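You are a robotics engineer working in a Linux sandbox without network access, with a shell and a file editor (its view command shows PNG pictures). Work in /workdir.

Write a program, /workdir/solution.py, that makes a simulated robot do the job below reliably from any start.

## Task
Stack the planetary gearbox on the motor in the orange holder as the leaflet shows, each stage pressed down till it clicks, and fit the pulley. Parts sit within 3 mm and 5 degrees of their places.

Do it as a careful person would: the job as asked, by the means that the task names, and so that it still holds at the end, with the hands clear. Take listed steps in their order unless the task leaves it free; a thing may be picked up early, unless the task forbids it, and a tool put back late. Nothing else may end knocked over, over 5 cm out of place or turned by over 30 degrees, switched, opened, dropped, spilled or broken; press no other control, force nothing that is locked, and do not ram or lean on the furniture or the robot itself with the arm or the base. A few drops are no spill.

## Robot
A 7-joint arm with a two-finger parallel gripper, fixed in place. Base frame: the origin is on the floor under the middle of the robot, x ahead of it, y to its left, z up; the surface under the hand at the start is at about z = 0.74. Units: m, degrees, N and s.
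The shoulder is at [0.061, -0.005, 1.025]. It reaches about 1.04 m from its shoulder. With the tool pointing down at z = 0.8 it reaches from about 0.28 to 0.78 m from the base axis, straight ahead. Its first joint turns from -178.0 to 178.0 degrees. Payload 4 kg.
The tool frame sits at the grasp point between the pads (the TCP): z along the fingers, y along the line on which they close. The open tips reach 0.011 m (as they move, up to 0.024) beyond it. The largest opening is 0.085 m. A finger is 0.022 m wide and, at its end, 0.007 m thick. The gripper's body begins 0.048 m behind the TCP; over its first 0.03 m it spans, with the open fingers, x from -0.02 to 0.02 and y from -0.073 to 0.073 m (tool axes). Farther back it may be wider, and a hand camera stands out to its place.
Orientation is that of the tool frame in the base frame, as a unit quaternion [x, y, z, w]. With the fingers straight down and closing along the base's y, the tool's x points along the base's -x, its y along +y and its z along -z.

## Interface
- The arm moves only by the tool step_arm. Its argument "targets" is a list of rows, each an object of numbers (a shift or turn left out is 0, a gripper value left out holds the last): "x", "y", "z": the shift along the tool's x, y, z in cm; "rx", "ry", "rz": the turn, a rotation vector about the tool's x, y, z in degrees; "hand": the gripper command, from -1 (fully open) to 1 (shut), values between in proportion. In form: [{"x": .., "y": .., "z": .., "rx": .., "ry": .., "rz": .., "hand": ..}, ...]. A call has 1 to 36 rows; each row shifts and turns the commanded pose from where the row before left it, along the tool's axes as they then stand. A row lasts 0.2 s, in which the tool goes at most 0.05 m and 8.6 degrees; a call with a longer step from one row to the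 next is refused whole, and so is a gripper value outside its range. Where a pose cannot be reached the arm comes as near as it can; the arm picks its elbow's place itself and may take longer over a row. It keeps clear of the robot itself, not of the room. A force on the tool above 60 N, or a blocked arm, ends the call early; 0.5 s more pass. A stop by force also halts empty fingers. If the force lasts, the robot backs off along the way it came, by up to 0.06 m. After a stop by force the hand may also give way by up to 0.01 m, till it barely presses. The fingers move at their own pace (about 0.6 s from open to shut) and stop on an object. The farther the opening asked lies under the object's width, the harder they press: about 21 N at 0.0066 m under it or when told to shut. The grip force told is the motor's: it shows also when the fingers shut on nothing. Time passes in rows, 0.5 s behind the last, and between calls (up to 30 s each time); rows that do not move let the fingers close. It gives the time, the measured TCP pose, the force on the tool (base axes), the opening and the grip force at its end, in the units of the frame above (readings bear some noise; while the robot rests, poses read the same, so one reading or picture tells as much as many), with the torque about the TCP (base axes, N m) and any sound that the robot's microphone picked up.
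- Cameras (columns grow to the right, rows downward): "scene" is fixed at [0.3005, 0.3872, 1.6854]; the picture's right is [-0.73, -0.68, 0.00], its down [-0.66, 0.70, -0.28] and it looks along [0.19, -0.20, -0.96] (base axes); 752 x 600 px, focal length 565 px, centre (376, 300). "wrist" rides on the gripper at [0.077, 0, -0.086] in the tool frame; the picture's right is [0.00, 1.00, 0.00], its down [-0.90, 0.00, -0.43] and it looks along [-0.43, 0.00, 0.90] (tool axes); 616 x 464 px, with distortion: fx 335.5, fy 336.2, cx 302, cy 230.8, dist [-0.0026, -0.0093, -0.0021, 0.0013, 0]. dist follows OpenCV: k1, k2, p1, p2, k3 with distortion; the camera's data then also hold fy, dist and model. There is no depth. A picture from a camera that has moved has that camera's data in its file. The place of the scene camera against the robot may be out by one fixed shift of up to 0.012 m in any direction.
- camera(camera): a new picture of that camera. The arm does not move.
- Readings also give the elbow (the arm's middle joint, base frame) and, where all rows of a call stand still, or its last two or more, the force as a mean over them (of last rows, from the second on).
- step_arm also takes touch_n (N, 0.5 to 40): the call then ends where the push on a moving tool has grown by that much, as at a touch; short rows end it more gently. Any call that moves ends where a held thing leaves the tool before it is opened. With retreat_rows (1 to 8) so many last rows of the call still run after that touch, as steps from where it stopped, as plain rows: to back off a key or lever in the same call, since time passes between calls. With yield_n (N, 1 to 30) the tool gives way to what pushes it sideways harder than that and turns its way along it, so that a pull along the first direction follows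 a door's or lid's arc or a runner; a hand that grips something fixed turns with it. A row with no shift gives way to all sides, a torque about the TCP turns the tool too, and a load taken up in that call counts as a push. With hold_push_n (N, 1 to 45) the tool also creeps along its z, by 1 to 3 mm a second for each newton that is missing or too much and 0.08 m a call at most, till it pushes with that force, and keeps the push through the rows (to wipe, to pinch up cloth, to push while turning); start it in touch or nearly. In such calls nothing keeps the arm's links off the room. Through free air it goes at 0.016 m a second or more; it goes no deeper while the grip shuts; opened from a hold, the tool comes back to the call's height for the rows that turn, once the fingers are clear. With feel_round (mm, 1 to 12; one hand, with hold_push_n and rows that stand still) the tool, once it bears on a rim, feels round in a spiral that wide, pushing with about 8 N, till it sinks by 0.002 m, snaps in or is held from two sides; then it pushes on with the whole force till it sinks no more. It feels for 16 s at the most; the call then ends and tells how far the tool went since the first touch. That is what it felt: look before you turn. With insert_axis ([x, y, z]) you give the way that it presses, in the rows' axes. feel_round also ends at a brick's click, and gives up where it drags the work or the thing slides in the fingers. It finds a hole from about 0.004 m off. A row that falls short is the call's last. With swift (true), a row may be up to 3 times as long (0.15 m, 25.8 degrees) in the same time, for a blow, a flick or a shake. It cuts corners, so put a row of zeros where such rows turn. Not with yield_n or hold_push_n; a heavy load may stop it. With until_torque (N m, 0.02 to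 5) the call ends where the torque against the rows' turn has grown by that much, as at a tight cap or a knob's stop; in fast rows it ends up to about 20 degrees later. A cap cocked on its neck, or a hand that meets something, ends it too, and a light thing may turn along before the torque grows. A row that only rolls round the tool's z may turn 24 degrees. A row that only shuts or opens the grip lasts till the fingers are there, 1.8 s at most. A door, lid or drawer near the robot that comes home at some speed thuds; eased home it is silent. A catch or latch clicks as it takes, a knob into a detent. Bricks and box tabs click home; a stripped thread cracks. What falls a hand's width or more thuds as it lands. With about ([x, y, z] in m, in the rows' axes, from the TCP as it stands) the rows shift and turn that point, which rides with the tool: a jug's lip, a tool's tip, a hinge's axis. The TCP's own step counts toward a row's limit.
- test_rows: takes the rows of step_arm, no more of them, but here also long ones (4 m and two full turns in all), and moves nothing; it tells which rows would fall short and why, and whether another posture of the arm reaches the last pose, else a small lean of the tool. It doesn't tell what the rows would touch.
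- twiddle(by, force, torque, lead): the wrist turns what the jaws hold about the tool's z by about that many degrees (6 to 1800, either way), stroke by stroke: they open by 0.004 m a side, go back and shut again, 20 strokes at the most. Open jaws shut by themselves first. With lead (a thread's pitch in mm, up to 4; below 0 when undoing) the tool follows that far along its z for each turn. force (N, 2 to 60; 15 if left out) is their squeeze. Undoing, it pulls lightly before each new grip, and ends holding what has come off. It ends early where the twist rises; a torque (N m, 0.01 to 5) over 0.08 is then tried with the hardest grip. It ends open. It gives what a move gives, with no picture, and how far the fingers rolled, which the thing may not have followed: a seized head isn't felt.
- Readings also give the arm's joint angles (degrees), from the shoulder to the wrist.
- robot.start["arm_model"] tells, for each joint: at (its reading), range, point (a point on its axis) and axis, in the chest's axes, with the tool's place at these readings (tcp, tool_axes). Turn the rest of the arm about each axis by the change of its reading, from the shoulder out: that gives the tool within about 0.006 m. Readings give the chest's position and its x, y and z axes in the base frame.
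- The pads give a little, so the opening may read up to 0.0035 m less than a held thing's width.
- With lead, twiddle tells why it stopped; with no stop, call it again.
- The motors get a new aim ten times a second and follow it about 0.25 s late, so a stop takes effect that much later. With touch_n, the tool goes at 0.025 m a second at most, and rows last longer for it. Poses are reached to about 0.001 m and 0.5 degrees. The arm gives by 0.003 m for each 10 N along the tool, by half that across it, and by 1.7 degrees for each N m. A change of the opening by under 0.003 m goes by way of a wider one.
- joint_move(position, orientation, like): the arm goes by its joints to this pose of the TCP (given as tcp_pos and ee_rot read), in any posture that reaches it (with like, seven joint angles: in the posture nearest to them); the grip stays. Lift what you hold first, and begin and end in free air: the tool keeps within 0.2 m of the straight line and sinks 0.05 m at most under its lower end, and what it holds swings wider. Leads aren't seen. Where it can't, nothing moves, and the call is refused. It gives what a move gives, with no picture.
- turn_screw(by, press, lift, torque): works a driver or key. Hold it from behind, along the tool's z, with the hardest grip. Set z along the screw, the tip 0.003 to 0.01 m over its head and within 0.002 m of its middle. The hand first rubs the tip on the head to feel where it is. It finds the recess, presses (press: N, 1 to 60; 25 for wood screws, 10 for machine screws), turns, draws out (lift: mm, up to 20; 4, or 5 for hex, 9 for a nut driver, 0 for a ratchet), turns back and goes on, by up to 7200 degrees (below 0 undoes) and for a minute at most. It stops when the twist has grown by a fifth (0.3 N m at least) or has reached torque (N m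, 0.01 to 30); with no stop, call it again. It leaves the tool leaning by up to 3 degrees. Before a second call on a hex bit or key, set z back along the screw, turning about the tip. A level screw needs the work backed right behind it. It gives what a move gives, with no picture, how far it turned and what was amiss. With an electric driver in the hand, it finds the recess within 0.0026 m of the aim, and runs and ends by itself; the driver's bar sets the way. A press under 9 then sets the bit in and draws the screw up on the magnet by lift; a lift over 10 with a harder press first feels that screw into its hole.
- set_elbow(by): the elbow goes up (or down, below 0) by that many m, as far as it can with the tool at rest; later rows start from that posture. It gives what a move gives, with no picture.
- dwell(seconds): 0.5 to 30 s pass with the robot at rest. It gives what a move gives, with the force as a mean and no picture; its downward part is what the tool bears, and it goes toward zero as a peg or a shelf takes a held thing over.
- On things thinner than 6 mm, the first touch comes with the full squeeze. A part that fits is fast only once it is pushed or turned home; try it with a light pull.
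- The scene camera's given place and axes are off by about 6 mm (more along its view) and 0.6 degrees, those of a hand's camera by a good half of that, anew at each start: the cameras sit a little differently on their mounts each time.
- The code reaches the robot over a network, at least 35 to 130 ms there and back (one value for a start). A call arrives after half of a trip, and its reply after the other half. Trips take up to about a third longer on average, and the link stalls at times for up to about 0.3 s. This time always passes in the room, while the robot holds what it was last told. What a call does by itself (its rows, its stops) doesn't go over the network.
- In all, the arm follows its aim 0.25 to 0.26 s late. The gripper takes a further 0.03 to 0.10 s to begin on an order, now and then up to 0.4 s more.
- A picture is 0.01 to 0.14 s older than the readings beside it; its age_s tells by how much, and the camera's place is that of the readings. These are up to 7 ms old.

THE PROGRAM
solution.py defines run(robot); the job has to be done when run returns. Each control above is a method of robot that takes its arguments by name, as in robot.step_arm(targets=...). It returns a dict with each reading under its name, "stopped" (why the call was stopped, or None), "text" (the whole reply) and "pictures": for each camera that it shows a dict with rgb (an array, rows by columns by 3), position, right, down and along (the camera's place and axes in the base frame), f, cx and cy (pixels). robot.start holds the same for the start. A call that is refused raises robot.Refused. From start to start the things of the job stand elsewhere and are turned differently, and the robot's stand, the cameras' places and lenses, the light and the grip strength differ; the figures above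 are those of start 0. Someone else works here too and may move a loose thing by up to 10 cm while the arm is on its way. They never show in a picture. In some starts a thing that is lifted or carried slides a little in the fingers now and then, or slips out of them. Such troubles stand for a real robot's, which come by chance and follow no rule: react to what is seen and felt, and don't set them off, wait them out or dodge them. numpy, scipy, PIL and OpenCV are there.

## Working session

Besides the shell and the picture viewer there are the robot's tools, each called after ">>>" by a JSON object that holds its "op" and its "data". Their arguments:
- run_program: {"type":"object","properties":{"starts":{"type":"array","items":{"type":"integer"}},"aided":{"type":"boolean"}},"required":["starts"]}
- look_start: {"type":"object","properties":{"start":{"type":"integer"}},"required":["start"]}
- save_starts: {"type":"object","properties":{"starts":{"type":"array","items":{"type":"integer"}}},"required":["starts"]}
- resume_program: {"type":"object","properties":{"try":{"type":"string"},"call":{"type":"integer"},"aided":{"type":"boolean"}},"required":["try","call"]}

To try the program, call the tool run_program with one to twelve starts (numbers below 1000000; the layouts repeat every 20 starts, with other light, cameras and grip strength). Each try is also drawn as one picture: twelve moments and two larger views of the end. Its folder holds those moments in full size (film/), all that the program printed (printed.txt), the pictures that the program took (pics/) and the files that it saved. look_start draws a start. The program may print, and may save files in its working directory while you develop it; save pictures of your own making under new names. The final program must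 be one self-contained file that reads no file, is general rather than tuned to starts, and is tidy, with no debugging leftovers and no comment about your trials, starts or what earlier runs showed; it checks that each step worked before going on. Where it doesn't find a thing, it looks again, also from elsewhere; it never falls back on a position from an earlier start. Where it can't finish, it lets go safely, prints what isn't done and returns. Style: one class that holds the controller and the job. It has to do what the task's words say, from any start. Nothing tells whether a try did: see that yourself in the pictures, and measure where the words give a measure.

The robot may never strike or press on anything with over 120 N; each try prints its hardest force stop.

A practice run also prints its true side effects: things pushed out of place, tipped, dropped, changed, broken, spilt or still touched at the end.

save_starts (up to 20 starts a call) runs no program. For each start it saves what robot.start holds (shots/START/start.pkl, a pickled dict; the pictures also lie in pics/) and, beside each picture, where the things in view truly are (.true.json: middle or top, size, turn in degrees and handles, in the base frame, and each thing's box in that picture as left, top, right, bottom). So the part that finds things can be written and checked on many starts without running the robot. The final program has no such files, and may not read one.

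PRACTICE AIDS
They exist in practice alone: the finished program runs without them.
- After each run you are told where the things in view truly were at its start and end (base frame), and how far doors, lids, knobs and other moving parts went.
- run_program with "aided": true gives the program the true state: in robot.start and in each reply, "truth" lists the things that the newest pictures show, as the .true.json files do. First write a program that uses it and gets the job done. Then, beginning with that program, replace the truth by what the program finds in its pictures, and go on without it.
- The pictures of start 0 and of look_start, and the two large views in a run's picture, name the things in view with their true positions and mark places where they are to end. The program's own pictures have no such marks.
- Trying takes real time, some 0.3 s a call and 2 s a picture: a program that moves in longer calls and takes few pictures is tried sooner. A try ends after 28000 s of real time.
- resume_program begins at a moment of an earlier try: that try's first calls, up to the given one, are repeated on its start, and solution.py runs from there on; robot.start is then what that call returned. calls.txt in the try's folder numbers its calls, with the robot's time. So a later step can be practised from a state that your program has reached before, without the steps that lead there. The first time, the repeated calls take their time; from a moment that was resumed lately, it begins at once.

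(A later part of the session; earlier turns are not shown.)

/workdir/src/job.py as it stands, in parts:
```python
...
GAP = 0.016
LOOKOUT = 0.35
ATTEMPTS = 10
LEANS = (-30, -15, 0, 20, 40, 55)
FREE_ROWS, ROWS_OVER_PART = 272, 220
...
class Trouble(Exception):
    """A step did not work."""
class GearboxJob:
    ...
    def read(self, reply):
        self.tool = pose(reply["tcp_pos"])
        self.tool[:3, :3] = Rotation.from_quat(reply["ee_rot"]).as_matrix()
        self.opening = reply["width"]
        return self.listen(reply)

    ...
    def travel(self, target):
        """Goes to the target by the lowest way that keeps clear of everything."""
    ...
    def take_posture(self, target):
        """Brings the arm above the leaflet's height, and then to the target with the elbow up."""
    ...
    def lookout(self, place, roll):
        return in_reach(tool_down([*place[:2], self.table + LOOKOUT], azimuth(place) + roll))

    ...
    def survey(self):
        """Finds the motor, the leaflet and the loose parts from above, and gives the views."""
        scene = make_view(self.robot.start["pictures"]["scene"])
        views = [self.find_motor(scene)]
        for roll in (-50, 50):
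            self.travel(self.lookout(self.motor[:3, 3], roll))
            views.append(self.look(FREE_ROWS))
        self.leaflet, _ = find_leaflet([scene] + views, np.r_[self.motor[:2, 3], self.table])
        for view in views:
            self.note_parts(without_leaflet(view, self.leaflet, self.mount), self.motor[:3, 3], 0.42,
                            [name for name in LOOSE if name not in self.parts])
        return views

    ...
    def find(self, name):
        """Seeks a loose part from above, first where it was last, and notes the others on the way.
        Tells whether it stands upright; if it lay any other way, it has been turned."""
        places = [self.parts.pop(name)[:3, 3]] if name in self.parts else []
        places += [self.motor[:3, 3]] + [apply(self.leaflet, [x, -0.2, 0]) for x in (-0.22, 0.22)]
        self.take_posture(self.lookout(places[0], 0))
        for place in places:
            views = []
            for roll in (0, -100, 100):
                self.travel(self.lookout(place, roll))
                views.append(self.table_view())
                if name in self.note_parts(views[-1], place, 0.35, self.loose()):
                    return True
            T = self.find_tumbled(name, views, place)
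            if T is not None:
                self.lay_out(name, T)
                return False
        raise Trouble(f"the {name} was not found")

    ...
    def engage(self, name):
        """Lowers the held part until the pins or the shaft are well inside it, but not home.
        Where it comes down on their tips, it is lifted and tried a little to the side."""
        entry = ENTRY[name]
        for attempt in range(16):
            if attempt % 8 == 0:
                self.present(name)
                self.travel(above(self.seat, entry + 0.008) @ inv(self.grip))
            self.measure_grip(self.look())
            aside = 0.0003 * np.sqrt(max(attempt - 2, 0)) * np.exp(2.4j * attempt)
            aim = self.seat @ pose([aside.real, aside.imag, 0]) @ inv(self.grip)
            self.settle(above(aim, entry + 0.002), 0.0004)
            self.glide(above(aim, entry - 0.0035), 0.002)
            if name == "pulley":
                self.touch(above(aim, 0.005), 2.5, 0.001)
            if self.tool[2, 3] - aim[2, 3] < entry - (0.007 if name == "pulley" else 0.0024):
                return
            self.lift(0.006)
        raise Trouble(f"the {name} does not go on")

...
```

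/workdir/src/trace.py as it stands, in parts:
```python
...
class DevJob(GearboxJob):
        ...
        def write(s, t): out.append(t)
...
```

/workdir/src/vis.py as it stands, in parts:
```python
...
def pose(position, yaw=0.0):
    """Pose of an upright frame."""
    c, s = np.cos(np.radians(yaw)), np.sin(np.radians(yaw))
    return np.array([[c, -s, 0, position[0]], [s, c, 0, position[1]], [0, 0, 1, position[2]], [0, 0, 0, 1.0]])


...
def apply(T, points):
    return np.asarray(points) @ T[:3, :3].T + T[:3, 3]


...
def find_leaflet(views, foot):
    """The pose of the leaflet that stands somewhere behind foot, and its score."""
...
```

```bash
cd /workdir; cat src/vis.py
```

```text
"""Stacks the planetary gearbox on its motor, clicks each stage home and fits the pulley.

The wrist camera is calibrated on the motor, and the parts are found by fitting models of their edges.
Each part is measured in the fingers, set on its pins or shaft, let go, pressed with the finger tips
and looked at again. A part that is moved or slips away is sought anew, and turned upright if need be.

Units are metres, degrees and newtons; twists hold radians. Poses are 4x4 matrices.
"""

import itertools

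import cv2
import numpy as np
from numpy.linalg import inv, norm
from scipy.spatial.transform import Rotation

# ------------------------------------------------------------------ geometry


def pose(position, yaw=0.0):
    """Pose of an upright frame."""
    c, s = np.cos(np.radians(yaw)), np.sin(np.radians(yaw))
    return np.array([[c, -s, 0, position[0]], [s, c, 0, position[1]], [0, 0, 1, position[2]], [0, 0, 0, 1.0]])


def nudge(twist):
    """Pose made of a shift and a rotation vector."""
    T = np.eye(4)
    T[:3, :3] = Rotation.from_rotvec(twist[3:]).as_matrix()
    T[:3, 3] = twist[:3]
    return T


def twist_of(T):
    return np.r_[T[:3, 3], Rotation.from_matrix(T[:3, :3]).as_rotvec()]


def above(T, height):
    return pose([0, 0, height]) @ T


def apply(T, points):
    return np.asarray(points) @ T[:3, :3].T + T[:3, 3]


def yaw_of(T):
    return np.degrees(np.arctan2(T[1, 0], T[0, 0]))


def wrap(angle, period=360.0):
    return (angle + period / 2) % period - period / 2


def spread(limit, step):
    return np.arange(-round(limit / step), round(limit / step) + 1) * step


# -------------------------------------------------------------------- models
# A part's frame sits in the middle of its top face. An edge is a row of point (3),
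# normal (3, pointing off the face) and, where a side wall hangs below it, how much lower
# its rounding makes it look from that side.


def circle_edges(radius, z=0.0, outward=1, wall=0, count=40):
    a = np.linspace(0, 2 * np.pi, count, endpoint=False)
    n = np.c_[np.cos(a), np.sin(a), 0 * a]
    return np.c_[n * radius + [0, 0, z], n * outward, np.full(count, wall)]


def polygon_edges(sides, apothem, half_length, z=0.0, outward=1, wall=0, count=15):
    t = np.linspace(-half_length, half_length, count)
    side = np.c_[t, 0 * t + apothem, 0 * t + z]
    turns = [pose([0, 0, 0], 360.0 * k / sides) for k in range(sides)]
    return np.vstack([np.c_[apply(T, side), np.tile(T[:3, 1] * outward, (count, 1)), np.full(count, wall)]
                      for T in turns])


def plate_edges(half=0.0249, corner=0.006, wall=0.0006):
    arcs = circle_edges(corner, wall=wall, count=16)[np.arange(16) % 4 > 0]
    arcs[:, :2] += np.sign(arcs[:, :2]) * (half - corner)
    return np.vstack([polygon_edges(4, half, half - corner, wall=wall), arcs])


LEAFLET_HALF, LEAFLET_LENGTH = 0.21, 0.297
LEAFLET_SLOPE = np.array([0, 0.45, 0.893])


def leaflet_edges():
    """The leaflet's frame sits in the middle of its lower edge, with y to the back."""
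    across, up = np.array([1.0, 0, 0]), LEAFLET_SLOPE
    rows = [[*(t * across), *-up, 0] for t in spread(0.2, 0.02)]
    rows += [[*(s * LEAFLET_HALF * across + t * up), *(s * across), 0]
             for s in (-1, 1) for t in np.linspace(0.02, 0.28, 8)]
    return np.array(rows)


def whiteness(r, g, b):
    return np.minimum(np.minimum(r, g), b)


def stage_model(signal):
    edges = np.vstack([plate_edges(), circle_edges(0.0203, 0.0002, outward=-1), circle_edges(0.0186, 0.0002)])
    return dict(edges=edges, posts=PINS, signal=signal, rings=[(0, 0.024, 1), (0.036, 0.042, -1)],
                height=0.020, width=0.050, period=90, sure=0.65)


# posts: x, y, radius and height of what stands on the face; signal: what sets the face off
# from its surroundings; rings: a round pattern of that signal (from radius, to radius, weight).
PIN_OFFSET, PIN, SHAFT = 0.0177, 0.007, 0.028
PINS = [(PIN_OFFSET, PIN_OFFSET, 0.0028, PIN), (-PIN_OFFSET, -PIN_OFFSET, 0.0028, PIN), (0, 0, 0.007, PIN)]
MODELS = {
    "motor": dict(edges=plate_edges(), posts=PINS, signal=whiteness, rings=[(0.009, 0.023, 1), (0.036, 0.042, -1)],
                  height=0.080, width=0.050, period=90, sure=0.55),
    "blue stage": stage_model(lambda r, g, b: b - (r + g) / 2),
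    "red stage": stage_model(lambda r, g, b: r - g - np.abs(g - b)),
    "green stage": stage_model(lambda r, g, b: g - (r + b) / 2),
    "output stage": dict(edges=np.vstack([plate_edges(), circle_edges(0.0114, 0.0029, outward=-1)]),
                         posts=[(0, 0, 0.0078, SHAFT)], signal=whiteness,
                         rings=[(0, 0.011, -0.4), (0.015, 0.024, 1), (0.036, 0.042, -0.6)],
                         height=0.020, width=0.050, period=90, sure=0.65),
    "pulley": dict(edges=np.vstack([circle_edges(0.021, wall=0.0002, count=60),
                                    polygon_edges(6, 0.0063, 0.0028, outward=-1, count=7)]),
                   posts=[], signal=lambda r, g, b: np.minimum(r, g),
                   rings=[(0, 0.005, -0.5), (0.009, 0.019, 1), (0.024, 0.030, -0.5)],
                   height=0.018, width=0.042, period=60, sure=0.75),
}
LEAFLET = dict(edges=leaflet_edges(), signal=whiteness)
PULLEY_ON_SHAFT = dict(MODELS["pulley"], edges=circle_edges(0.021, wall=0.0002, count=60))

# A part that has tumbled is known by its solid. patches: the pieces of its surface that have its tint
# (rows of point and normal, the normal as long as the area in square millimetres); dull: 1 where the
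# tint shows only on patches that face up; hull: points on which it can lie; rests: how it can be turned then.


def face_patches(outline, z, facing, cell=0.005):
    x, y = (axis.ravel() for axis in np.meshgrid(*[np.arange(-0.025 + cell / 2, 0.025, cell)] * 2))
    rows = np.c_[x, y, 0 * x + z, 0 * x, 0 * x, 0 * x + facing * (1000 * cell) ** 2]
    return rows[(((rows[:, None, :2] - outline[:, :2]) * outline[:, 3:5]).sum(2) < 0).all(1)]


def wall_patches(outline, top, bottom):
    """The outline's points are 5 mm apart."""
    count = int(np.ceil((top - bottom) / 0.0051))
    height = (top - bottom) / count
    return np.vstack([np.c_[outline[:, :3] + [0, 0, bottom + (k + 0.5) * height], outline[:, 3:6] * 5000 * height]
                      for k in range(count)])


def purity(signal):
    return lambda r, g, b: 100 * np.maximum(signal(r, g, b), 0) / (np.maximum(np.maximum(r, g), b) + 10)


def paleness(r, g, b):
    grey = whiteness(r, g, b) - 2 * np.maximum(np.abs(r - g) + np.abs(g - b) - 25, 0)
    return 130 * np.log(np.clip(grey / np.nanmedian(g), 0.8, 2.5))


def brass_or_steel(r, g, b):
    return np.maximum(purity(lambda r, g, b: 2 * (g - b - np.abs(r - g)))(r, g, b), paleness(r, g, b))


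def solid(name, outline, tint, patches, rests, dull=0):
    height = MODELS[name]["height"]
    crown = [circle_edges(0.8 * radius, z, count=6)[:, :3] + [x, y, 0] for x, y, radius, z in MODELS[name]["posts"]]
    rims = [outline[:, :3] * scale - [0, 0, z] for scale, z in ((1, 0), (1, height), (0.5, height))]
    return dict(signal=tint, rings=[(0, 0.03, 6), (0.036, 0.042, -6)], patches=np.vstack(patches), dull=dull,
                hull=np.vstack(rims + crown), middle=pose([0, 0, -height / 2]), rests=[(0, 0, 0), (90, 0, 0), *rests])


SQUARE, ROUND = polygon_edges(4, 0.025, 0.0225, count=10), circle_edges(0.021, count=26)
BORE = circle_edges(0.0064, count=8)
SOLIDS = {name: solid(name, SQUARE, purity(MODELS[name]["signal"]),
                      [face_patches(SQUARE, 0, 1), wall_patches(SQUARE, 0, -0.01), face_patches(BORE, -0.016, -1)],
                      [(119, 119, 0)]) for name in ("blue stage", "red stage")}
SOLIDS["output stage"] = solid("output stage", SQUARE, paleness,
                               [face_patches(SQUARE, 0, 1), face_patches(SQUARE, -0.02, -1),
                                wall_patches(SQUARE, 0, -0.02), wall_patches(BORE, SHAFT, 0.008)],
                               [(126, 0, 0)], dull=1)
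SOLIDS["pulley"] = solid("pulley", ROUND, brass_or_steel,
                         [face_patches(ROUND, 0, 1), face_patches(ROUND, -0.018, -1), wall_patches(ROUND, 0, -0.018)],
                         [], dull=0.5)

# -------------------------------------------------------------------- vision
# mount is the correction of the camera's given pose, in the camera's own frame.


def make_view(picture, rows=None):
    """A picture with its colour cast taken out, cut to its upper rows, and its camera's data."""
    rgb = picture["rgb"].astype(np.float32)
    pixels = rgb[::4, ::4].reshape(-1, 3) + 1
    cast = np.median(pixels / pixels.mean(1, keepdims=True), axis=0)
    T = pose(picture["position"])
    T[:3, :3] = Rotation.from_matrix(np.c_[picture["right"], picture["down"], picture["along"]]).as_matrix()
    return dict(rgb=cv2.GaussianBlur(rgb / cast, (0, 0), 0.6)[:rows], T=T,
                f=np.array([picture["f"], picture.get("fy", picture["f"])]),
                c=np.array([picture["cx"], picture["cy"]]), dist=np.array(picture.get("dist", np.zeros(5))))


def project(view, points):
    """Pixels of points given in the camera's frame."""
    depth = np.maximum(points[..., 2], 1e-3)
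    x, y = np.clip(points[..., 0] / depth, -1.5, 1.5), np.clip(points[..., 1] / depth, -1.5, 1.5)
    k1, k2, p1, p2, k3 = view["dist"]
    r = x * x + y * y
    g = 1 + r * (k1 + r * (k2 + r * k3))
    xy = np.stack([x * g + 2 * p1 * x * y + p2 * (r + 2 * x * x), y * g + p1 * (r + 2 * y * y) + 2 * p2 * x * y], -1)
    return xy * view["f"] + view["c"]


def sample(image, pixels):
    """Image values at pixels (of any shape); NaN outside the picture."""
    flat = pixels.reshape(-1, 2).astype(np.float32)
    grid = np.pad(flat, ((0, 512 - len(flat) % 512), (0, 0))).reshape(-1, 512, 2)
    values = cv2.remap(image, grid, None, cv2.INTER_LINEAR, borderValue=(np.nan,) * 4)
    return values.reshape(-1, *image.shape[2:])[:len(flat)].reshape(pixels.shape[:-1] + image.shape[2:])


def signal_of(view, model):
    return model["signal"](*cv2.split(view["rgb"]))


def contrast(views, model, poses, mount, gap):
    """For each pose, how much the face's signal falls across the model's edges."""
    edges, poses = model["edges"], np.asarray(poses)
    probes = np.vstack([edges[:, :3] - gap * edges[:, 3:6], edges[:, :3] + gap * edges[:, 3:6]])
    score = np.zeros(len(poses))
    for view in views:
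        signal = signal_of(view, model)
        for first in range(0, len(poses), 2000):
            C = inv(view["T"] @ mount) @ poses[first:first + 2000]
            values = sample(signal, project(view, probes @ C[:, :3, :3].transpose(0, 2, 1) + C[:, None, :3, 3]))
            fall = np.nan_to_num(values[:, :len(edges)] - values[:, len(edges):])
            score[first:first + 2000] += np.tanh(fall / 60).mean(1)
    return score / len(views)


def search(views, model, poses, mount, gap=0.001):
    return poses[int(np.argmax(contrast(views, model, poses, mount, gap)))]


def shifted(T, xs, ys, yaws):
    return [T @ pose([x, y, 0], yaw) for x, y, yaw in itertools.product(xs, ys, yaws)]


def blobs(views, model, centre, radius, mount, count=4):
    """The places round centre, at its height, that look most like the model's round pattern."""
    cell = 0.0015
    axis = spread(radius + 0.042, cell)
    grid = np.stack([*np.meshgrid(axis, axis), np.zeros((len(axis),) * 2)], -1) + centre
    plans = [sample(signal_of(view, model), project(view, apply(inv(view["T"] @ mount), grid))) for view in views]
    seen = np.isfinite(plans).sum(0) > len(views) / 2
    plan = np.nansum(plans, axis=0) / np.maximum(np.isfinite(plans).sum(0), 1)
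    if not seen.any():
        return []
    r = np.hypot(*np.meshgrid(spread(0.042, cell), spread(0.042, cell)))
    masks = [((r >= low) & (r <= high), weight) for low, high, weight in model["rings"]]
    kernel = sum(weight * mask / mask.sum() for mask, weight in masks)
    response = cv2.filter2D(np.where(seen, plan, np.median(plan[seen])), -1, kernel)
    response[~seen | (norm(grid - centre, axis=2) > radius)] = 0
    peaks = np.argwhere((response == cv2.dilate(response, np.ones((21, 21)))) & (response > 12))
    return [grid[i, j] for i, j in sorted(peaks, key=lambda p: -response[p[0], p[1]])[:count]]


def visible_edges(model, in_camera):
    """The model's edges that are neither behind a post nor blurred into their own side wall."""
    edges = model["edges"]
    ray = inv(in_camera)[:3, 3] - edges[:, :3]
    facing = (ray * edges[:, 3:6]).sum(1) / norm(ray, axis=1)
    keep = (edges[:, 6] == 0) | (facing < 0.01) | (facing > 0.14)
    for x, y, radius, height in model["posts"]:
        run = ray[:, :2] * ((height - edges[:, 2]) / ray[:, 2])[:, None]
        to_post = np.array([x, y]) - edges[:, :2]
        share = np.clip((to_post * run).sum(1) / ((run * run).sum(1) + 1e-12), 0, 1)
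        keep &= norm(to_post - share[:, None] * run, axis=1) > radius
    edges = edges - np.outer(edges[:, 6] * (facing > 0.14), [0, 0, 1, 0, 0, 0, 0])
    return edges[keep]


def face_colour(view, model, in_camera):
    edges = model["edges"]
    colours = sample(view["rgb"], project(view, apply(in_camera, edges[:, :3] - 0.002 * edges[:, 3:6])))
    colours = colours[np.isfinite(colours[:, 0])]
    return np.median(colours, axis=0) if len(colours) else np.zeros(3, np.float32)


def measure_edges(view, model, in_camera, reach):
    """Seeks each edge within reach pixels. For those found it gives the model point, the
    pixels that it crosses per metre along the camera's axes, and its offset in pixels;
    last comes the share of the edges that lie where the model has them."""
    edges = visible_edges(model, in_camera)
    points = apply(in_camera, edges[:, :3])
    normals = edges[:, 3:6] @ in_camera[:3, :3].T
    pixels = project(view, points)
    tangent = project(view, points + 1e-4 * np.cross(in_camera[:3, 2], normals)) - pixels
    across = np.c_[tangent[:, 1], -tangent[:, 0]] / (norm(tangent, axis=1)[:, None] + 1e-12)
    across *= np.sign(((project(view, points + 1e-4 * normals) - pixels) * across).sum(1))[:, None]
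    steps = spread(reach + 1, 0.25)
    profile = sample(view["rgb"], pixels[:, None] + steps[:, None] * across[:, None])
    unlike = np.nan_to_num(norm(profile - face_colour(view, model, in_camera), axis=2))
    rise, steps = unlike[:, 6:] - unlike[:, :-6], steps[3:-3]
    best = (rise * np.exp(-0.5 * (steps / reach) ** 2)).argmax(1)
    strength = rise[np.arange(len(best)), best]
    peak = np.clip(rise - 0.6 * strength[:, None], 0, None) * (np.abs(steps - steps[best][:, None]) < 1.6)
    offset = (peak * steps).sum(1) / (peak.sum(1) + 1e-9)
    found = (strength > 12) & (np.abs(steps[best]) < reach) & np.isfinite(profile).all((1, 2))
    scaled = across * view["f"]
    slopes = np.c_[scaled, -(scaled * points[:, :2]).sum(1) / points[:, 2]] / points[:, 2:]
    return edges[found, :3], slopes[found], offset[found], np.mean(found & (np.abs(offset) < 1.0))


UPRIGHT = np.array([0.1, 0.1, 0.1, 1e-6, 1e-6, 1])
NEAR_TABLE = np.array([0.1, 0.1, 3e-3, 1e-6, 1e-6, 1])
ON_TABLE = np.array([0.1, 0.1, 3e-4, 1e-6, 1e-6, 1])
FREE = np.array([0.1, 0.1, 0.1, 1, 1, 1])
FIXED = np.full(6, 1e-7)


def fit(views, models, poses, mount, freedom, mount_freedom=FIXED, reaches=(4, 3, 2, 2, 2)):
    """Fits the poses of parts, and the camera's mount, to the edges in the views. A freedom is
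    the spread of a twist. Each part also has a swell: the pixels by which blur and glare widen
    its face. Gives the poses, the mount and, by part and view, the share of edges in place."""
    start = [*poses, mount]
    now = list(start)
    prior = np.concatenate([np.r_[0.3 / freedom, 1.0]] * len(poses) + [0.3 / mount_freedom]) ** 2
    for reach in reaches:
        J, error, shares = [], [], np.zeros((len(poses), len(views)))
        for (i, model), (k, view) in itertools.product(enumerate(models), enumerate(views)):
            in_camera = inv(view["T"] @ now[-1]) @ now[i]
            points, slopes, offsets, shares[i, k] = measure_edges(view, model, in_camera, reach)
            if len(views) == 1 or shares[i, k] > 0.5 or (reach > 2 and len(points) > 0.4 * len(model["edges"])):
                local = slopes @ in_camera[:3, :3]
                rows = np.zeros((len(points), len(prior)))
                rows[:, 7 * i:7 * i + 7] = np.c_[local, np.cross(points, local), np.ones(len(points))]
                rows[:, -6:] = -np.c_[slopes, np.cross(apply(in_camera, points), slopes)]
                J.append(rows)
                error.append(-offsets)
        if not J:
            break
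        J, error, step = np.vstack(J), np.concatenate(error), np.zeros(len(prior))
        moved = np.concatenate([np.r_[twist_of(inv(a) @ b), 0] for a, b in zip(start, now)])[:-1]
        for _ in range(6):
            weighted = J.T * 0.2 / (1 + ((error + J @ step) / (0.25 * reach)) ** 2)
            step = -np.linalg.solve(weighted @ J + np.diag(prior), weighted @ error + prior * moved)
        now = [T @ nudge(step[7 * i:7 * i + 6]) for i, T in enumerate(now)]
    return now[:-1], now[-1], shares


def gradients(view, T, mount, radius):
    """The brightness gradients, as complex numbers, on a disc round the pose T."""
    x, y = np.meshgrid(spread(radius, 0.0002), spread(radius, 0.0002))
    patch = sample(view["rgb"], project(view, apply(inv(view["T"] @ mount) @ T, np.dstack([x, y, 0 * x]))))
    along_y, along_x = np.gradient(patch.mean(2))
    return np.nan_to_num(along_x + 1j * along_y)[np.hypot(x, y) < radius]


def keyed(views, name, T, mount):
    """Of a square part's two quarter turns, the one that its pins or its hex shaft show,
    and how clearly they show it, from 0 to 1."""
    if name == "pulley":
        return T, 1.0
    if name == "output stage":
        found = np.concatenate([gradients(view, T @ pose([0, 0, SHAFT]), mount, 0.006) for view in views])
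        votes = -np.cos(6 * np.angle(found))
    else:
        discs = [(gradients(view, T @ pose([x * PIN_OFFSET, y * PIN_OFFSET, 0.004]), mount, 0.003), x * y)
                 for view, x, y in itertools.product(views, (-1, 1), (-1, 1))]
        found = np.concatenate([disc for disc, _ in discs])
        votes = np.concatenate([np.full(len(disc), vote) for disc, vote in discs])
    verdict = np.average(votes, weights=np.abs(found) ** 2 + 1e-9)
    return (T if verdict > 0 else T @ pose([0, 0, 0], 90)), abs(verdict)


def detect(view, name, centre, radius, mount, freedom=ON_TABLE):
    """The likely poses of the named part round centre, each with its score, best first."""
    model, found = MODELS[name], []
    for place in blobs([view], model, np.asarray(centre, float), radius, mount):
        near = spread(0.0045, 0.0015)
        T = search([view], model, shifted(pose(place), near, near, np.arange(0, model["period"], 6)), mount)
        (T,), _, shares = fit([view], [model], [T], mount, freedom, reaches=(3, 2, 2))
        score = min(shares[0, 0], 2.5 * contrast([view], model, [T], mount, 0.001)[0])
        found.append((score, T))
    return sorted(found, key=lambda item: -item[0])


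def overlap(views, body, poses, centre, mount):
    """For each pose, how well the solid covers just what has its tint round centre, from 0 to 1."""
    points, normals = np.split(body["patches"], 2, axis=1)
    lit = np.clip(3 * poses[:, 2, :3] @ normals.T / norm(normals, axis=1), 1 - body["dull"], 1)
    x, y = np.meshgrid(spread(0.05, 0.001), spread(0.05, 0.001))
    disc = np.dstack([x, y, 0 * x])[np.hypot(x, y) < 0.05]
    common, total = np.zeros(len(poses)), 1e-9
    for view in views:
        to_camera, tint = inv(view["T"] @ mount), signal_of(view, body)
        middle = apply(to_camera, centre)
        window = project(view, middle + disc)
        around = sample(tint, window)
        if np.isfinite(around).mean() > 0.6:
            mask = np.clip((tint - float(np.nanpercentile(around, 30))) / 25 - 1, 0, 1)
            C = (to_camera @ poses).transpose(0, 2, 1)
            seen = points @ C[:, :3, :3] + C[:, 3:, :3]
            areas = np.maximum(-(normals @ C[:, :3, :3] * seen).sum(2), 0) * middle[2] ** 2 / seen[..., 2] ** 3 * lit
            common += (areas * np.nan_to_num(sample(mask, project(view, seen)))).sum(1)
            total += areas.sum(1) + np.nansum(sample(mask, window))
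    return 2 * common / total


def fit_solid(views, name, foot, mount):
    """The score and the pose of the named part that lies in any way near the point foot."""
    body, found = SOLIDS[name], []
    for turn in body["rests"]:
        rest = nudge(np.radians([0, 0, 0, *turn])) @ inv(body["middle"])
        rest, place = above(rest, -apply(rest, body["hull"])[:, 2].min()), pose(foot)
        for near, yaws in ((spread(0.016, 0.004), range(0, 360, 15)), (spread(0.003, 0.001), spread(10, 2))):
            places = np.array(shifted(place, near, near, yaws))
            scores = overlap(views, body, places @ rest, foot + [0, 0, 0.018], mount)
            place = places[scores.argmax()]
        found.append((scores.max(), place @ rest))
    return max(found, key=lambda item: item[0])


def polish(views, name, score, T, mount):
    """Lets the solid float free of its rests, and keeps the result if it fits clearly better."""
    body, chance = SOLIDS[name], np.random.default_rng(0)
    middle = T @ body["middle"]
    centre, to_top = middle[:3, 3], inv(body["middle"])
    for size in (1, 1, 1, 1, 0.7, 0.5, 0.3):
        twists = chance.normal(0, size, (500, 6)) * np.repeat([0.003, 0.15], 3)
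        scores = overlap(views, body, np.array([middle @ nudge(twist) @ to_top for twist in twists]), centre, mount)
        middle = middle @ nudge(twists[np.argsort(scores)[-10:]].mean(0))
    freed = overlap(views, body, np.array([middle @ to_top]), centre, mount)[0]
    return (freed, middle @ to_top) if freed > score + 0.06 else (score, T)


def orange_places(view, height):
    """Where things of the holder's colour and size stand at that height, likeliest first."""
    hue, saturation, value = cv2.split(cv2.cvtColor(view["rgb"] / 255, cv2.COLOR_RGB2HSV))
    mask = ((hue > 12) & (hue < 32) & (saturation > 0.6) & (value > 0.3)).astype(np.uint8)
    count, labels, stats, centres = cv2.connectedComponentsWithStats(cv2.morphologyEx(mask, cv2.MORPH_OPEN, None))
    found = []
    for k in range(1, count):
        ray = view["T"][:3, :3] @ np.r_[(centres[k] - view["c"]) / view["f"], 1]
        depth = (height - view["T"][2, 3]) / min(ray[2], -1e-6)
        area, place = stats[k, cv2.CC_STAT_AREA] * (depth / view["f"][0]) ** 2, view["T"][:3, 3] + depth * ray
        if 2e-4 < area < 0.01 and 0.2 < norm(place[:2]) < 0.9:
            found.append((min(area, 0.002) * (saturation * value)[labels == k].mean() ** 2, place))
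    return [place for _, place in sorted(found, key=lambda item: -item[0])]


def find_leaflet(views, foot):
    """The pose of the leaflet that stands somewhere behind foot, and its score."""
    outward = np.degrees(np.arctan2(foot[1], foot[0]))
    poses = [T for yaw in outward - 90 + spread(88, 4)
             for T in shifted(pose(foot, yaw), spread(0.3, 0.025), np.arange(0.04, 0.3, 0.012), [0])]
    T = search(views, LEAFLET, poses, np.eye(4), 0.015)
    T = search(views, LEAFLET, shifted(T, spread(0.024, 0.004), spread(0.012, 0.003), spread(4, 1)), np.eye(4), 0.006)
    return T, contrast(views, LEAFLET, [T], np.eye(4), 0.012)[0]


def without_leaflet(view, leaflet, mount):
    """The view with the leaflet blanked out."""
    T = inv(view["T"] @ mount) @ leaflet
    rows, columns = np.indices(view["rgb"].shape[:2])
    rays = np.dstack([(np.dstack([columns, rows]) - view["c"]) / view["f"], np.ones(rows.shape)])
    sheet = np.c_[T[:3, 0], T[:3, :3] @ LEAFLET_SLOPE, T[:3, 3]]
    across, up, scale = np.moveaxis(rays @ inv(sheet).T, -1, 0)
    hidden = (np.abs(across) < (LEAFLET_HALF + 0.01) * scale) & (up > 0) & (up < (LEAFLET_LENGTH + 0.015) * scale)
    return dict(view, rgb=np.where(hidden[..., None], np.float32("nan"), view["rgb"]))
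```

```bash
cd /workdir; cat src/end.py src/dev.py src/trace.py; cat w/dev.sh w/i.py w/sum.sh w/tools.py; ls; ls shots | head -30
```

```text
def run(robot):
    GearboxJob(robot).run()


# ======================= DEV ONLY
import pickle, traceback
np.set_printoptions(precision=2, suppress=True, linewidth=170)
class Spy:
    def __init__(s, robot):
        s.r = robot; s.start = robot.start; s.Refused = robot.Refused; s.log = []; s.last = robot.start; s.truth = {}; s.n = 0; s.quiet = False; s.job = None
        s.eat(robot.start)
    def eat(s, r):
        for x in r.get('truth') or []: s.truth[x['name']] = x
    def __getattr__(s, name):
        def f(**kw):
            r = getattr(s.r, name)(**kw); s.eat(r); s.n += 1
            if name == 'camera':
                j = s.job
                st = sys._getframe(1); names = []
                while st is not None and len(names) < 4: names.append(st.f_code.co_name); st = st.f_back
                s.log.append((names[1] + '/' + names[2], dict(pictures=r['pictures'], truth=r.get('truth'), tool=j.tool.copy(), mount=j.mount.copy(), held=j.held,
                    grip=getattr(j, 'grip', None), motor=j.motor, parts=dict(j.parts), fitted=list(j.fitted), leaflet=j.leaflet, table=j.table, n=s.n, width=j.opening)))
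            elif 'text' in r:
                extra = [l for l in r['text'].split('\n') if not l.startswith(('t:', 'tcp_pos', 'ee_rot', 'force', 'mean force', 'wrist_torque', 'width', 'finger_force', 'joint', 'elbow', 'chest'))]
                if s.quiet: extra = [l for l in extra if 'heard' in l]
                if extra: print('   [%d t=%.1f]' % (s.n, r.get('t', -1)), ' | '.join(extra))
            return r
        return f
import sys
import sys, time
DEG = np.array([1e3,1e3,1e3,57.3,57.3,57.3])
def tilt_of(T): return np.degrees(np.arccos(np.clip(T[2,2],-1,1)))
_fl = find_leaflet
def find_leaflet(*a):
    r = _fl(*a); print('leaflet', round(r[1], 2), r[0][:2,3]*1000, round(yaw_of(r[0]))); return r
class DevJob(GearboxJob):
    def read(s, r): s.reply = r; return super().read(r)
    def say(s, *a): print('%3d %5.1f' % (s.robot.n, s.reply['t']), *a)
    def tr(s, name):
        k = {'pulley': 'toothed pulley', 'motor': 'arm motor', 'output stage': 'output stage'}.get(name, name.replace(' stage', ' gear stage'))
        x = s.robot.truth.get(k); return x and (x['centre'], x['yaw'], x['tilt'])
    def calibrate(s, v):
        s.say('survey', s.reply['joint angles'], list(s.parts)); super().calibrate(v); s.say('calib', twist_of(s.mount)*1000, round(s.table, 5), s.motor[:2,3]*1000, round(yaw_of(s.motor),1), s.tr('motor'))
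    def measure_grip(s, v):
        b = s.grip; super().measure_grip(v)
        d = (s.grip - b)[:3,3]*1000; r = twist_of(s.grip @ inv(b))[3:]*57.3
        if norm(d) > 0.8 or norm(r) > 0.8: s.say(' grip', s.grip[:3,3]*1000, 'moved', d, r)
    def pick(s, name):
        s.say('pick', name); super().pick(name); s.say(' picked roll %.0f force %.0f' % (roll_of(s.tool), s.reply['finger_force']), s.reply['joint angles'])
    def present(s, name):
        b = s.motor; super().present(name); s.say(' present roll %.0f' % roll_of(s.tool), (twist_of(inv(b) @ s.motor)*DEG)[[0,1,5]])
    def lift(s, h, *a):
        if h == 0.006: s.pos('  miss')
        super().lift(h, *a)
    def pos(s, tag):
        R = s.seat[:3,:3].T; s.say(tag, twist_of(inv(s.seat) @ s.tool @ s.grip)*DEG, 'F', R @ s.reply.get('mean force', s.reply['force']))
    def engage(s, name):
        super().engage(name); s.pos('  IN  ')
    def locate(s, v, model, T0, *a):
        T = super().locate(v, model, T0, *a); s.say('  locate', None if T is None else twist_of(inv(T0) @ T)*DEG); return T
    def inspect(s, name, play):
        r = super().inspect(name, play); s.say(' inspect', r is not None, s.tr(name)); return r
    def touch(s, target, force, *a):
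        r = super().touch(target, force, *a); s.say('  touch', force, r, round((s.tool[2,3] - target[2,3])*1000, 1)); return r
    def step(s, rows, **o):
        r = super().step(rows, **o)
        if 'hold_push_n' in o: s.say('  push', o['hold_push_n'], round(s.tool[2,3]*1000, 1), s.reply.get('mean force'))
        return r
    def free_hand(s, *a):
        s.say('RECOVER', s.opening, s.tool[:3,3]*1000); return super().free_hand(*a)
    def find(s, name):
        r = super().find(name); s.say('found', r, name, s.parts[name][:3,3]*1000, s.tr(name)); return r
    def lay_out(s, name, T):
        s.say('LAY OUT', name, (T @ pose([0,0,(CROWN[name]-MODELS[name]['height'])/2]))[:3,3]*1000, round(tilt_of(T)), s.tr(name)); super().lay_out(name, T)
    def grasp_to_right(s, *a):
        g, f = super().grasp_to_right(*a); s.say('  grasp roll %.0f lean %.0f -> %.0f' % (roll_of(g), np.degrees(np.arcsin(g[2,0])), f)); return g, f
    def take(s, *a):
        s.say('  take', s.reply['joint angles'], s.reply['force']); super().take(*a)
    def put_back(s):
        super().put_back(); s.say('  put', s.tool[:3,3]*1000, 'roll %.0f' % roll_of(s.tool), s.reply['joint angles'], s.reply['force'])
def run(robot):
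    spy = Spy(robot); spy.quiet = True; j = DevJob(spy); spy.job = j
    out = []
    class Tee:
        def write(s, t): out.append(t)
        def flush(s): pass
    real = sys.stdout; sys.stdout = Tee()
    try: MAIN(j)
    except Exception: traceback.print_exc(file=sys.stdout)
    sys.stdout = real; text = ''.join(out); open('trace.txt', 'w').write(text)
    L = text.split('\n')
    print('misses', text.count('miss ['), 'layouts', text.count('LAY OUT'), 'sounds', [l.split('heard: ')[1] for l in L if 'heard: ' in l])
    print('\n'.join(l[:110] for l in L if l.startswith(('Trouble', 'Stopped', 'Not', 'The', 'Trace')) or 'Error' in l))
    pickle.dump(spy.log, open('log.pkl', 'wb'))
def MAIN(j): j.run()
cat src/vis.py src/job.py src/dev.py src/trace.py > solution.py
import sys,pickle; sys.path.insert(0,'w')
from tools import *
L=pickle.load(open(sys.argv[1]+'/log.pkl','rb'))
ims=[]
for k,(tag,d) in enumerate(L):
    if (k<3 or tag=='table_view/find') and len(ims)<12:
        v=make_view(d['pictures']['wrist'],272); w=without_leaflet(v,L[-1][1]['leaflet'],d['mount'])
        c=np.array([0.29,0.592,d['table']+0.018])
        px=project(v,apply(inv(v['T']@d['mount']),c))
        f=detect(w,'pulley',c,0.05,d['mount'])
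        print(k,tag,d['n'],d['tool'][:3,3],round(yaw_of(d['tool'])),px.round(),[(round(float(s),2)) for s,T in f])
        im=np.nan_to_num(w['rgb']).clip(0,255).astype(np.uint8)[:,:,::-1].copy(); cv2.circle(im,tuple(px.astype(int).tolist()),25,(0,255,0)); ims.append(im)
grid(ims,3)
for d in runs/$1_start*; do echo "== $d"; grep -E "DROP|LAY OUT|Trouble|found|grasp roll|heard|Not |The |Error|inspect False" $d/trace.txt | grep -v "on purpose\|heard: snap$\|found False" | cut -c1-${2:-160}; done
import sys,pickle; sys.path.insert(0,'src')
from vis import *
np.set_printoptions(precision=3,suppress=True,linewidth=160)
def rect(v,mount,P,half=0.035,n=420,z=0):
    g=(np.arange(n)-(n-1)/2)*2*half/n; X=np.stack([*np.meshgrid(g,-g),np.full((n,n),z)],-1)
    return np.nan_to_num(sample(v['rgb'],project(v,apply(inv(v['T']@mount)@P,X)))).clip(0,255).astype(np.uint8)[:,:,::-1].copy()
def overlay(v,model,C,n=420,half=0.04,meas=True):
    c=project(v,C[:3,3]); s=v['f'][0]*half/C[2,3]; k=n/2/s
    M=np.array([[k,0,n/2-k*c[0]],[0,k,n/2-k*c[1]]])
    im=cv2.warpAffine(v['rgb'].clip(0,255).astype(np.uint8)[:,:,::-1],M,(n,n),flags=cv2.INTER_CUBIC).copy()
    e=visible_edges(model,C)
    for p in project(v,apply(C,e[:,:3])): cv2.circle(im,tuple(np.round((M@[*p,1])*16).astype(int)),16,(0,255,0),-1,cv2.LINE_AA,4)
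    return im
def grid(ims,cols,name='w/z.png'):
    ims=list(ims)
    while len(ims)%cols: ims.append(ims[0]*0)
    cv2.imwrite(name,np.vstack([np.hstack(ims[i:i+cols]) for i in range(0,len(ims),cols)]))
pics
runs
shots
solution.py
src
start0
w
0
1
10
11
12
13
14
15
16
17
18
19
2
3
4
5
6
7
8
9
```

```bash
cd /workdir; sed -n 305,328p src/job.py; ls runs | tail -15; cat > w/j.py <<'E'
import sys,pickle,json,glob; sys.path.insert(0,'w')
from tools import *
for s in range(20):
    st=pickle.load(open(f'shots/{s}/start.pkl','rb'))
    fs=glob.glob(f'shots/{s}/pics/*scene*.true.json')
    t=json.load(open(fs[0]))
    if s==0: print(t if isinstance(t,list) else t.keys())
    break
E
python3 w/j.py | cut -c1-2500
```

```text
            target = above(target, 0.01)
        return in_reach(target)

    def lookout(self, place, roll):
        return in_reach(tool_down([*place[:2], self.table + LOOKOUT], azimuth(place) + roll))

    def note_parts(self, view, centre, radius, names):
        """Notes the poses of those named parts that the view shows upright on the table, and gives their names."""
        seen = []
        for name in names:
            found = detect(view, name, [*centre[:2], self.table + MODELS[name]["height"]], radius, self.mount)
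            if found and found[0][0] > MODELS[name]["sure"]:
                self.parts[name] = found[0][1]
                seen.append(name)
        return seen

    def find_motor(self, scene):
        """Seeks the motor over orange things and then all round the robot, and gives the view that shows it."""
        model, face = MODELS["motor"], self.table + MODELS["motor"]["height"]
        around = [apply(pose(SHOULDER, turn), [0.5, 0, 0]) for turn in (0, -45, 45, -90, 90)]
        for place in orange_places(scene, self.table + 0.03)[:2] + around:
            self.take_posture(self.lookout(place, 0))
            view = self.look(FREE_ROWS)
            found = [item for holder in orange_places(view, self.table + 0.03)[:2]
027_start33
027_start34
027_start35
028_start36
028_start37
028_start38
028_start39
028_start41
028_start43
028_start45
028_start47
028_start48
028_start51
028_start55
028_start58
dict_keys(['time_s', 'things'])
```

```bash
cd /workdir; cat > w/j.py <<'E'
import sys,pickle,json,glob; sys.path.insert(0,'w')
from tools import *
for s in range(20):
    fs=glob.glob(f'shots/{s}/pics/*scene*.true.json')
    t=json.load(open(fs[0]))['things']
    if s==0:
        for x in t: print({k:x[k] for k in x if k not in('box',)})
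    d={x['name']:x for x in t}
    lf=[x for x in t if 'leaf' in x['name']]
    if not lf: print(s,'no leaflet',list(d)); continue
    lf=lf[0]
    T=pose(lf['centre'],lf['yaw'])
    print(s,np.round(lf['centre'][:2],2),round(lf['yaw']),' '.join('%s(%.2f,%.2f)'%(x['name'][:3],*apply(inv(T),x['centre'])[:2]) for x in t if x is not lf and 'centre' in x))
E
python3 w/j.py | cut -c1-300; grep -n "leaflet\|found\|pick\|survey" runs/028_start36/trace.txt | head -20; cat runs/028_start36/printed.txt | tail -30 | cut -c1-200
```

```text
{'name': 'toothed pulley', 'centre': [0.502, 0.463, 0.749], 'size': [0.042, 0.041, 0.018], 'yaw': -52.0, 'tilt': 0, 'foot_top_z': [0.74, 0.758]}
{'name': 'blue gear stage', 'centre': [0.518, 0.229, 0.753], 'size': [0.05, 0.05, 0.027], 'yaw': -140.0, 'tilt': 0, 'foot_top_z': [0.74, 0.767]}
{'name': 'red gear stage', 'centre': [0.511, 0.054, 0.753], 'size': [0.05, 0.05, 0.027], 'yaw': -124.0, 'tilt': 0, 'foot_top_z': [0.74, 0.767]}
{'name': 'output stage', 'centre': [0.592, -0.02, 0.764], 'size': [0.05, 0.05, 0.048], 'yaw': -177.0, 'tilt': 0, 'foot_top_z': [0.74, 0.788]}
0 no leaflet ['toothed pulley', 'blue gear stage', 'red gear stage', 'output stage']
1 no leaflet ['toothed pulley', 'blue gear stage', 'red gear stage', 'output stage', 'arm motor']
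2 [ 0.24 -0.68] -180 too(-0.20,-0.17) blu(-0.12,-0.15) red(0.06,-0.15) out(0.16,-0.18) arm(-0.02,-0.18)
3 no leaflet ['toothed pulley', 'blue gear stage', 'red gear stage', 'output stage']
4 no leaflet ['toothed pulley', 'blue gear stage', 'red gear stage', 'output stage']
5 no leaflet ['toothed pulley', 'blue gear stage', 'red gear stage', 'output stage', 'green gear stage', 'arm motor']
6 no leaflet ['toothed pulley', 'blue gear stage', 'red gear stage', 'output stage', 'arm motor', 'green gear stage']
7 no leaflet ['toothed pulley', 'blue gear stage', 'red gear stage', 'output stage', 'arm motor', 'green gear stage']
8 [0.59 0.49] -46 too(0.16,-0.23) blu(-0.13,-0.23) red(0.25,-0.26) out(0.33,-0.12) gre(-0.05,-0.24) arm(0.07,-0.15)
9 [ 0.52 -0.38] -134 too(-0.07,-0.26) blu(-0.22,-0.27) red(0.15,-0.25) out(0.12,-0.16) gre(-0.14,-0.26) arm(-0.01,-0.18)
10 [ 0.29 -0.69] -177 too(-0.21,-0.20) blu(0.10,-0.27) red(-0.10,-0.18) out(0.26,-0.30) arm(0.02,-0.19) gre(-0.11,-0.26)
11 no leaflet ['toothed pulley', 'blue gear stage', 'red gear stage', 'output stage', 'green gear stage']
12 [ 0.47 -0.46] -136 too(-0.22,-0.19) blu(-0.30,-0.29) red(-0.09,-0.29) out(0.05,-0.21) arm(-0.10,-0.20) gre(-0.22,-0.29)
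13 no leaflet ['toothed pulley', 'blue gear stage', 'red gear stage', 'output stage', 'arm motor']
14 no leaflet ['toothed pulley', 'blue gear stage', 'red gear stage', 'output stage', 'arm motor', 'green gear stage']
15 no leaflet ['toothed pulley', 'blue gear stage', 'red gear stage', 'output stage', 'green gear stage']
16 no leaflet ['toothed pulley', 'blue gear stage', 'red gear stage', 'output stage', 'green gear stage', 'arm motor']
17 [0.74 0.37] -48 too(-0.24,-0.19) blu(-0.13,-0.19) red(0.13,-0.24) out(-0.01,-0.28) gre(-0.13,-0.27) arm(-0.01,-0.18)
18 no leaflet ['toothed pulley', 'blue gear stage', 'red gear stage', 'output stage', 'arm motor']
19 no leaflet ['toothed pulley', 'blue gear stage', 'red gear stage', 'output stage', 'green gear stage']
1:leaflet 0.54 [579.19 520.54] 2
2:  7  14.1 survey [47.1, 50.8, 2.5, 18.8, -2.2, 110.5, 50.3] ['blue stage', 'red stage', 'output stage', 'green stage']
4: 21  42.4 pick blue stage
7: 31  64.6  picked roll 61 force 26 [52.3, 43.8, -15.1, 88.9, 14.0, 49.1, 50.0]
20: 60 105.2 pick red stage
23: 70 124.9  picked roll -101 force 27 [51.9, 50.4, 23.8, 76.1, -21.4, 57.8, -86.1]
37: 98 170.1 pick output stage
40:109 187.4  picked roll -11 force 27 [34.0, 65.8, 2.8, 37.4, -2.4, 76.9, -9.6]
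53:Trouble: the pulley was not found
55:Trouble: the pulley was not found
57:Trouble: the pulley was not found
59:Trouble: the pulley was not found
61:Trouble: the pulley was not found
63:Trouble: the pulley was not found
65:Trouble: the pulley was not found
67:Trouble: the pulley was not found
69:Trouble: the pulley was not found
71:Trouble: the pulley was not found
misses 4 layouts 0 sounds ['snap', 'snap', 'snap']
Trouble: the pulley was not found
Trouble: the pulley was not found
Trouble: the pulley was not found
Trouble: the pulley was not found
Trouble: the pulley was not found
Trouble: the pulley was not found
Trouble: the pulley was not found
Trouble: the pulley was not found
Trouble: the pulley was not found
Trouble: the pulley was not found
Not done: the pulley is not fitted
```

```bash
cd /workdir; ls shots/16/pics runs/028_start36 runs/028_start36/film | head -50; cat > w/j.py <<'E'
import sys,pickle,json,glob; sys.path.insert(0,'w')
from tools import *
s=16
t=json.load(open(glob.glob(f'shots/{s}/pics/*scene*.true.json')[0]))['things']
for x in t: print(x['name'],x['centre'])
E
python3 w/j.py
```

```text
runs/028_start36:
calls.txt
film
film.png
log.pkl
pics
printed.txt
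solution.py
trace.txt

runs/028_start36/film:
00_0s.png
01_42s.png
02_96s.png
03_141s.png
04_221s.png
05_315s.png
06_520s.png
07_730s.png
08_920s.png
09_1081s.png
10_1348s.png
11_1574s.png

shots/16/pics:
000_scene.json
000_scene.png
000_scene.true.json
000_wrist.json
000_wrist.png
000_wrist.true.json
toothed pulley [0.29, 0.592, 0.749]
blue gear stage [0.307, 0.455, 0.753]
red gear stage [0.504, 0.366, 0.753]
output stage [0.636, 0.379, 0.764]
green gear stage [0.365, 0.375, 0.753]
arm motor [0.49, 0.46, 0.785]
```

>>> {"op": "look_start", "data": {"start": 36}}

```text
t: 0.0
tcp_pos: [0.1106, 0.3596, 1.0891]
ee_rot: [0.001, 1.0, 0.0, 0.0]
force: [0.3, 0.1, -0.6]
wrist_torque: [0.01, -0.02, 0.0]
width: 0.0852
finger_force: 0.0
joint angles: [81.5, 7.1, -0.4, 90.9, 0.0, 82.0, 98.1]
elbow: [0.0731, 0.051, 1.4414]
chest position: [-0.0001, 0.0, 1.0247]
chest axes: [[1.0, -0.0004, 0.0], [0.0004, 1.0, 0.0], [0.0, 0.0, 1.0]]
pictures: runs/029_start36/pics/000_scene.png, runs/029_start36/pics/000_wrist.png
```

View /workdir/runs/029_start36/pics/000_scene.png

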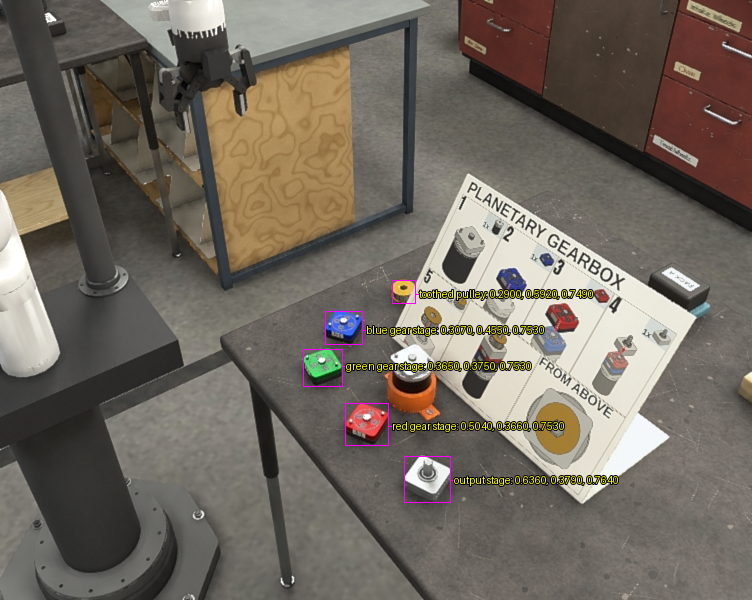

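```bash
cd /workdir; cp src/job.py w/job_028.py; cp src/vis.py w/vis_028.py; python3 - <<'E'
p='src/job.py'; s=open(p).read()
s=s.replace('''LOOKOUT = 0.35
''','''LOOKOUT = 0.35
ROUND_LEAFLET = ((-0.28, -0.03, 0), (0.28, -0.03, 0), (-0.15, -0.2, 0), (0.15, -0.2, 0))
''')
s=s.replace('''        places += [self.motor[:3, 3]] + [apply(self.leaflet, [x, -0.2, 0]) for x in (-0.22, 0.22)]
        self.take_posture(self.lookout(places[0], 0))
        for place in places:
            views = []
            for roll in (0, -100, 100):
                self.travel(self.lookout(place, roll))
''','''        places += [self.motor[:3, 3], *apply(self.leaflet, ROUND_LEAFLET)]
        self.take_posture(self.lookout(places[0], 0))
        for place in places:
            views = []
            for roll in (0, -100, 100):
                self.travel(self.lookout(place + 0.025 * spiral(max(self.setbacks - 1, 0)), roll))
''')
s=s.replace('''            aside = 0.0003 * np.sqrt(max(attempt - 2, 0)) * np.exp(2.4j * attempt)
            aim = self.seat @ pose([aside.real, aside.imag, 0]) @ inv(self.grip)
''','''            aim = self.seat @ pose(0.0003 * spiral(max(attempt - 2, 0))) @ inv(self.grip)
''')
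s=s.replace('''        self.leaflet, _ = find_leaflet([scene] + views, np.r_[self.motor[:2, 3], self.table])
''','''        leaflet, score = find_leaflet([scene] + views, np.r_[self.motor[:2, 3], self.table])
        if score < 0.2:
            raise Trouble("the leaflet was not found")
        self.leaflet = leaflet
''')
open(p,'w').write(s)
p='src/vis.py'; s=open(p).read()
s=s.replace('''    return np.arange(-round(limit / step), round(limit / step) + 1) * step
''','''    return np.arange(-round(limit / step), round(limit / step) + 1) * step


def spiral(count):
    """The count-th of level offsets that spread evenly from the origin."""
    return np.sqrt(count) * np.array([np.cos(2.4 * count), np.sin(2.4 * count), 0])
''')
open(p,'w').write(s)
E
grep -h "^leaflet" runs/*/trace.txt | awk '{print $2}' | sort -n | uniq -c | head -8; diff w/job_028.py src/job.py; sh w/dev.sh
```

```text
      2 0.39
      1 0.4
      1 0.43
      1 0.51
      2 0.54
      2 0.55
      1 0.57
      2 0.59
12a13
> ROUND_LEAFLET = ((-0.28, -0.03, 0), (0.28, -0.03, 0), (-0.15, -0.2, 0), (0.15, -0.2, 0))
343c344,347
<         self.leaflet, _ = find_leaflet([scene] + views, np.r_[self.motor[:2, 3], self.table])
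---
>         leaflet, score = find_leaflet([scene] + views, np.r_[self.motor[:2, 3], self.table])
>         if score < 0.2:
>             raise Trouble("the leaflet was not found")
>         self.leaflet = leaflet
370c374
<         places += [self.motor[:3, 3]] + [apply(self.leaflet, [x, -0.2, 0]) for x in (-0.22, 0.22)]
---
>         places += [self.motor[:3, 3], *apply(self.leaflet, ROUND_LEAFLET)]
375c379
<                 self.travel(self.lookout(place, roll))
---
>                 self.travel(self.lookout(place + 0.025 * spiral(max(self.setbacks - 1, 0)), roll))
602,603c606
<             aside = 0.0003 * np.sqrt(max(attempt - 2, 0)) * np.exp(2.4j * attempt)
<             aim = self.seat @ pose([aside.real, aside.imag, 0]) @ inv(self.grip)
---
>             aim = self.seat @ pose(0.0003 * spiral(max(attempt - 2, 0))) @ inv(self.grip)
```

```bash
cd /workdir; ls runs/028_start36/pics | head -5; cat runs/028_start36/pics/000_scene.json | cut -c1-600; ls runs/*/log.pkl | wc -l; du -sh runs; df -h /workdir | tail -1
```

```text
000_scene.json
000_scene.png
000_wrist.json
000_wrist.png
004_wrist.json
{"position": [1.1723, -0.0834, 1.6999], "right": [0.5747, 0.8183, 0.0], "down": [0.5394, -0.3788, -0.752], "along": [-0.6154, 0.4322, -0.6592], "f": 824.2, "cx": 376.0, "cy": 300.0, "age_s": 0.039}
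82
5.2G	runs
/dev/vda        252G  6.6G   75G   9% /
```

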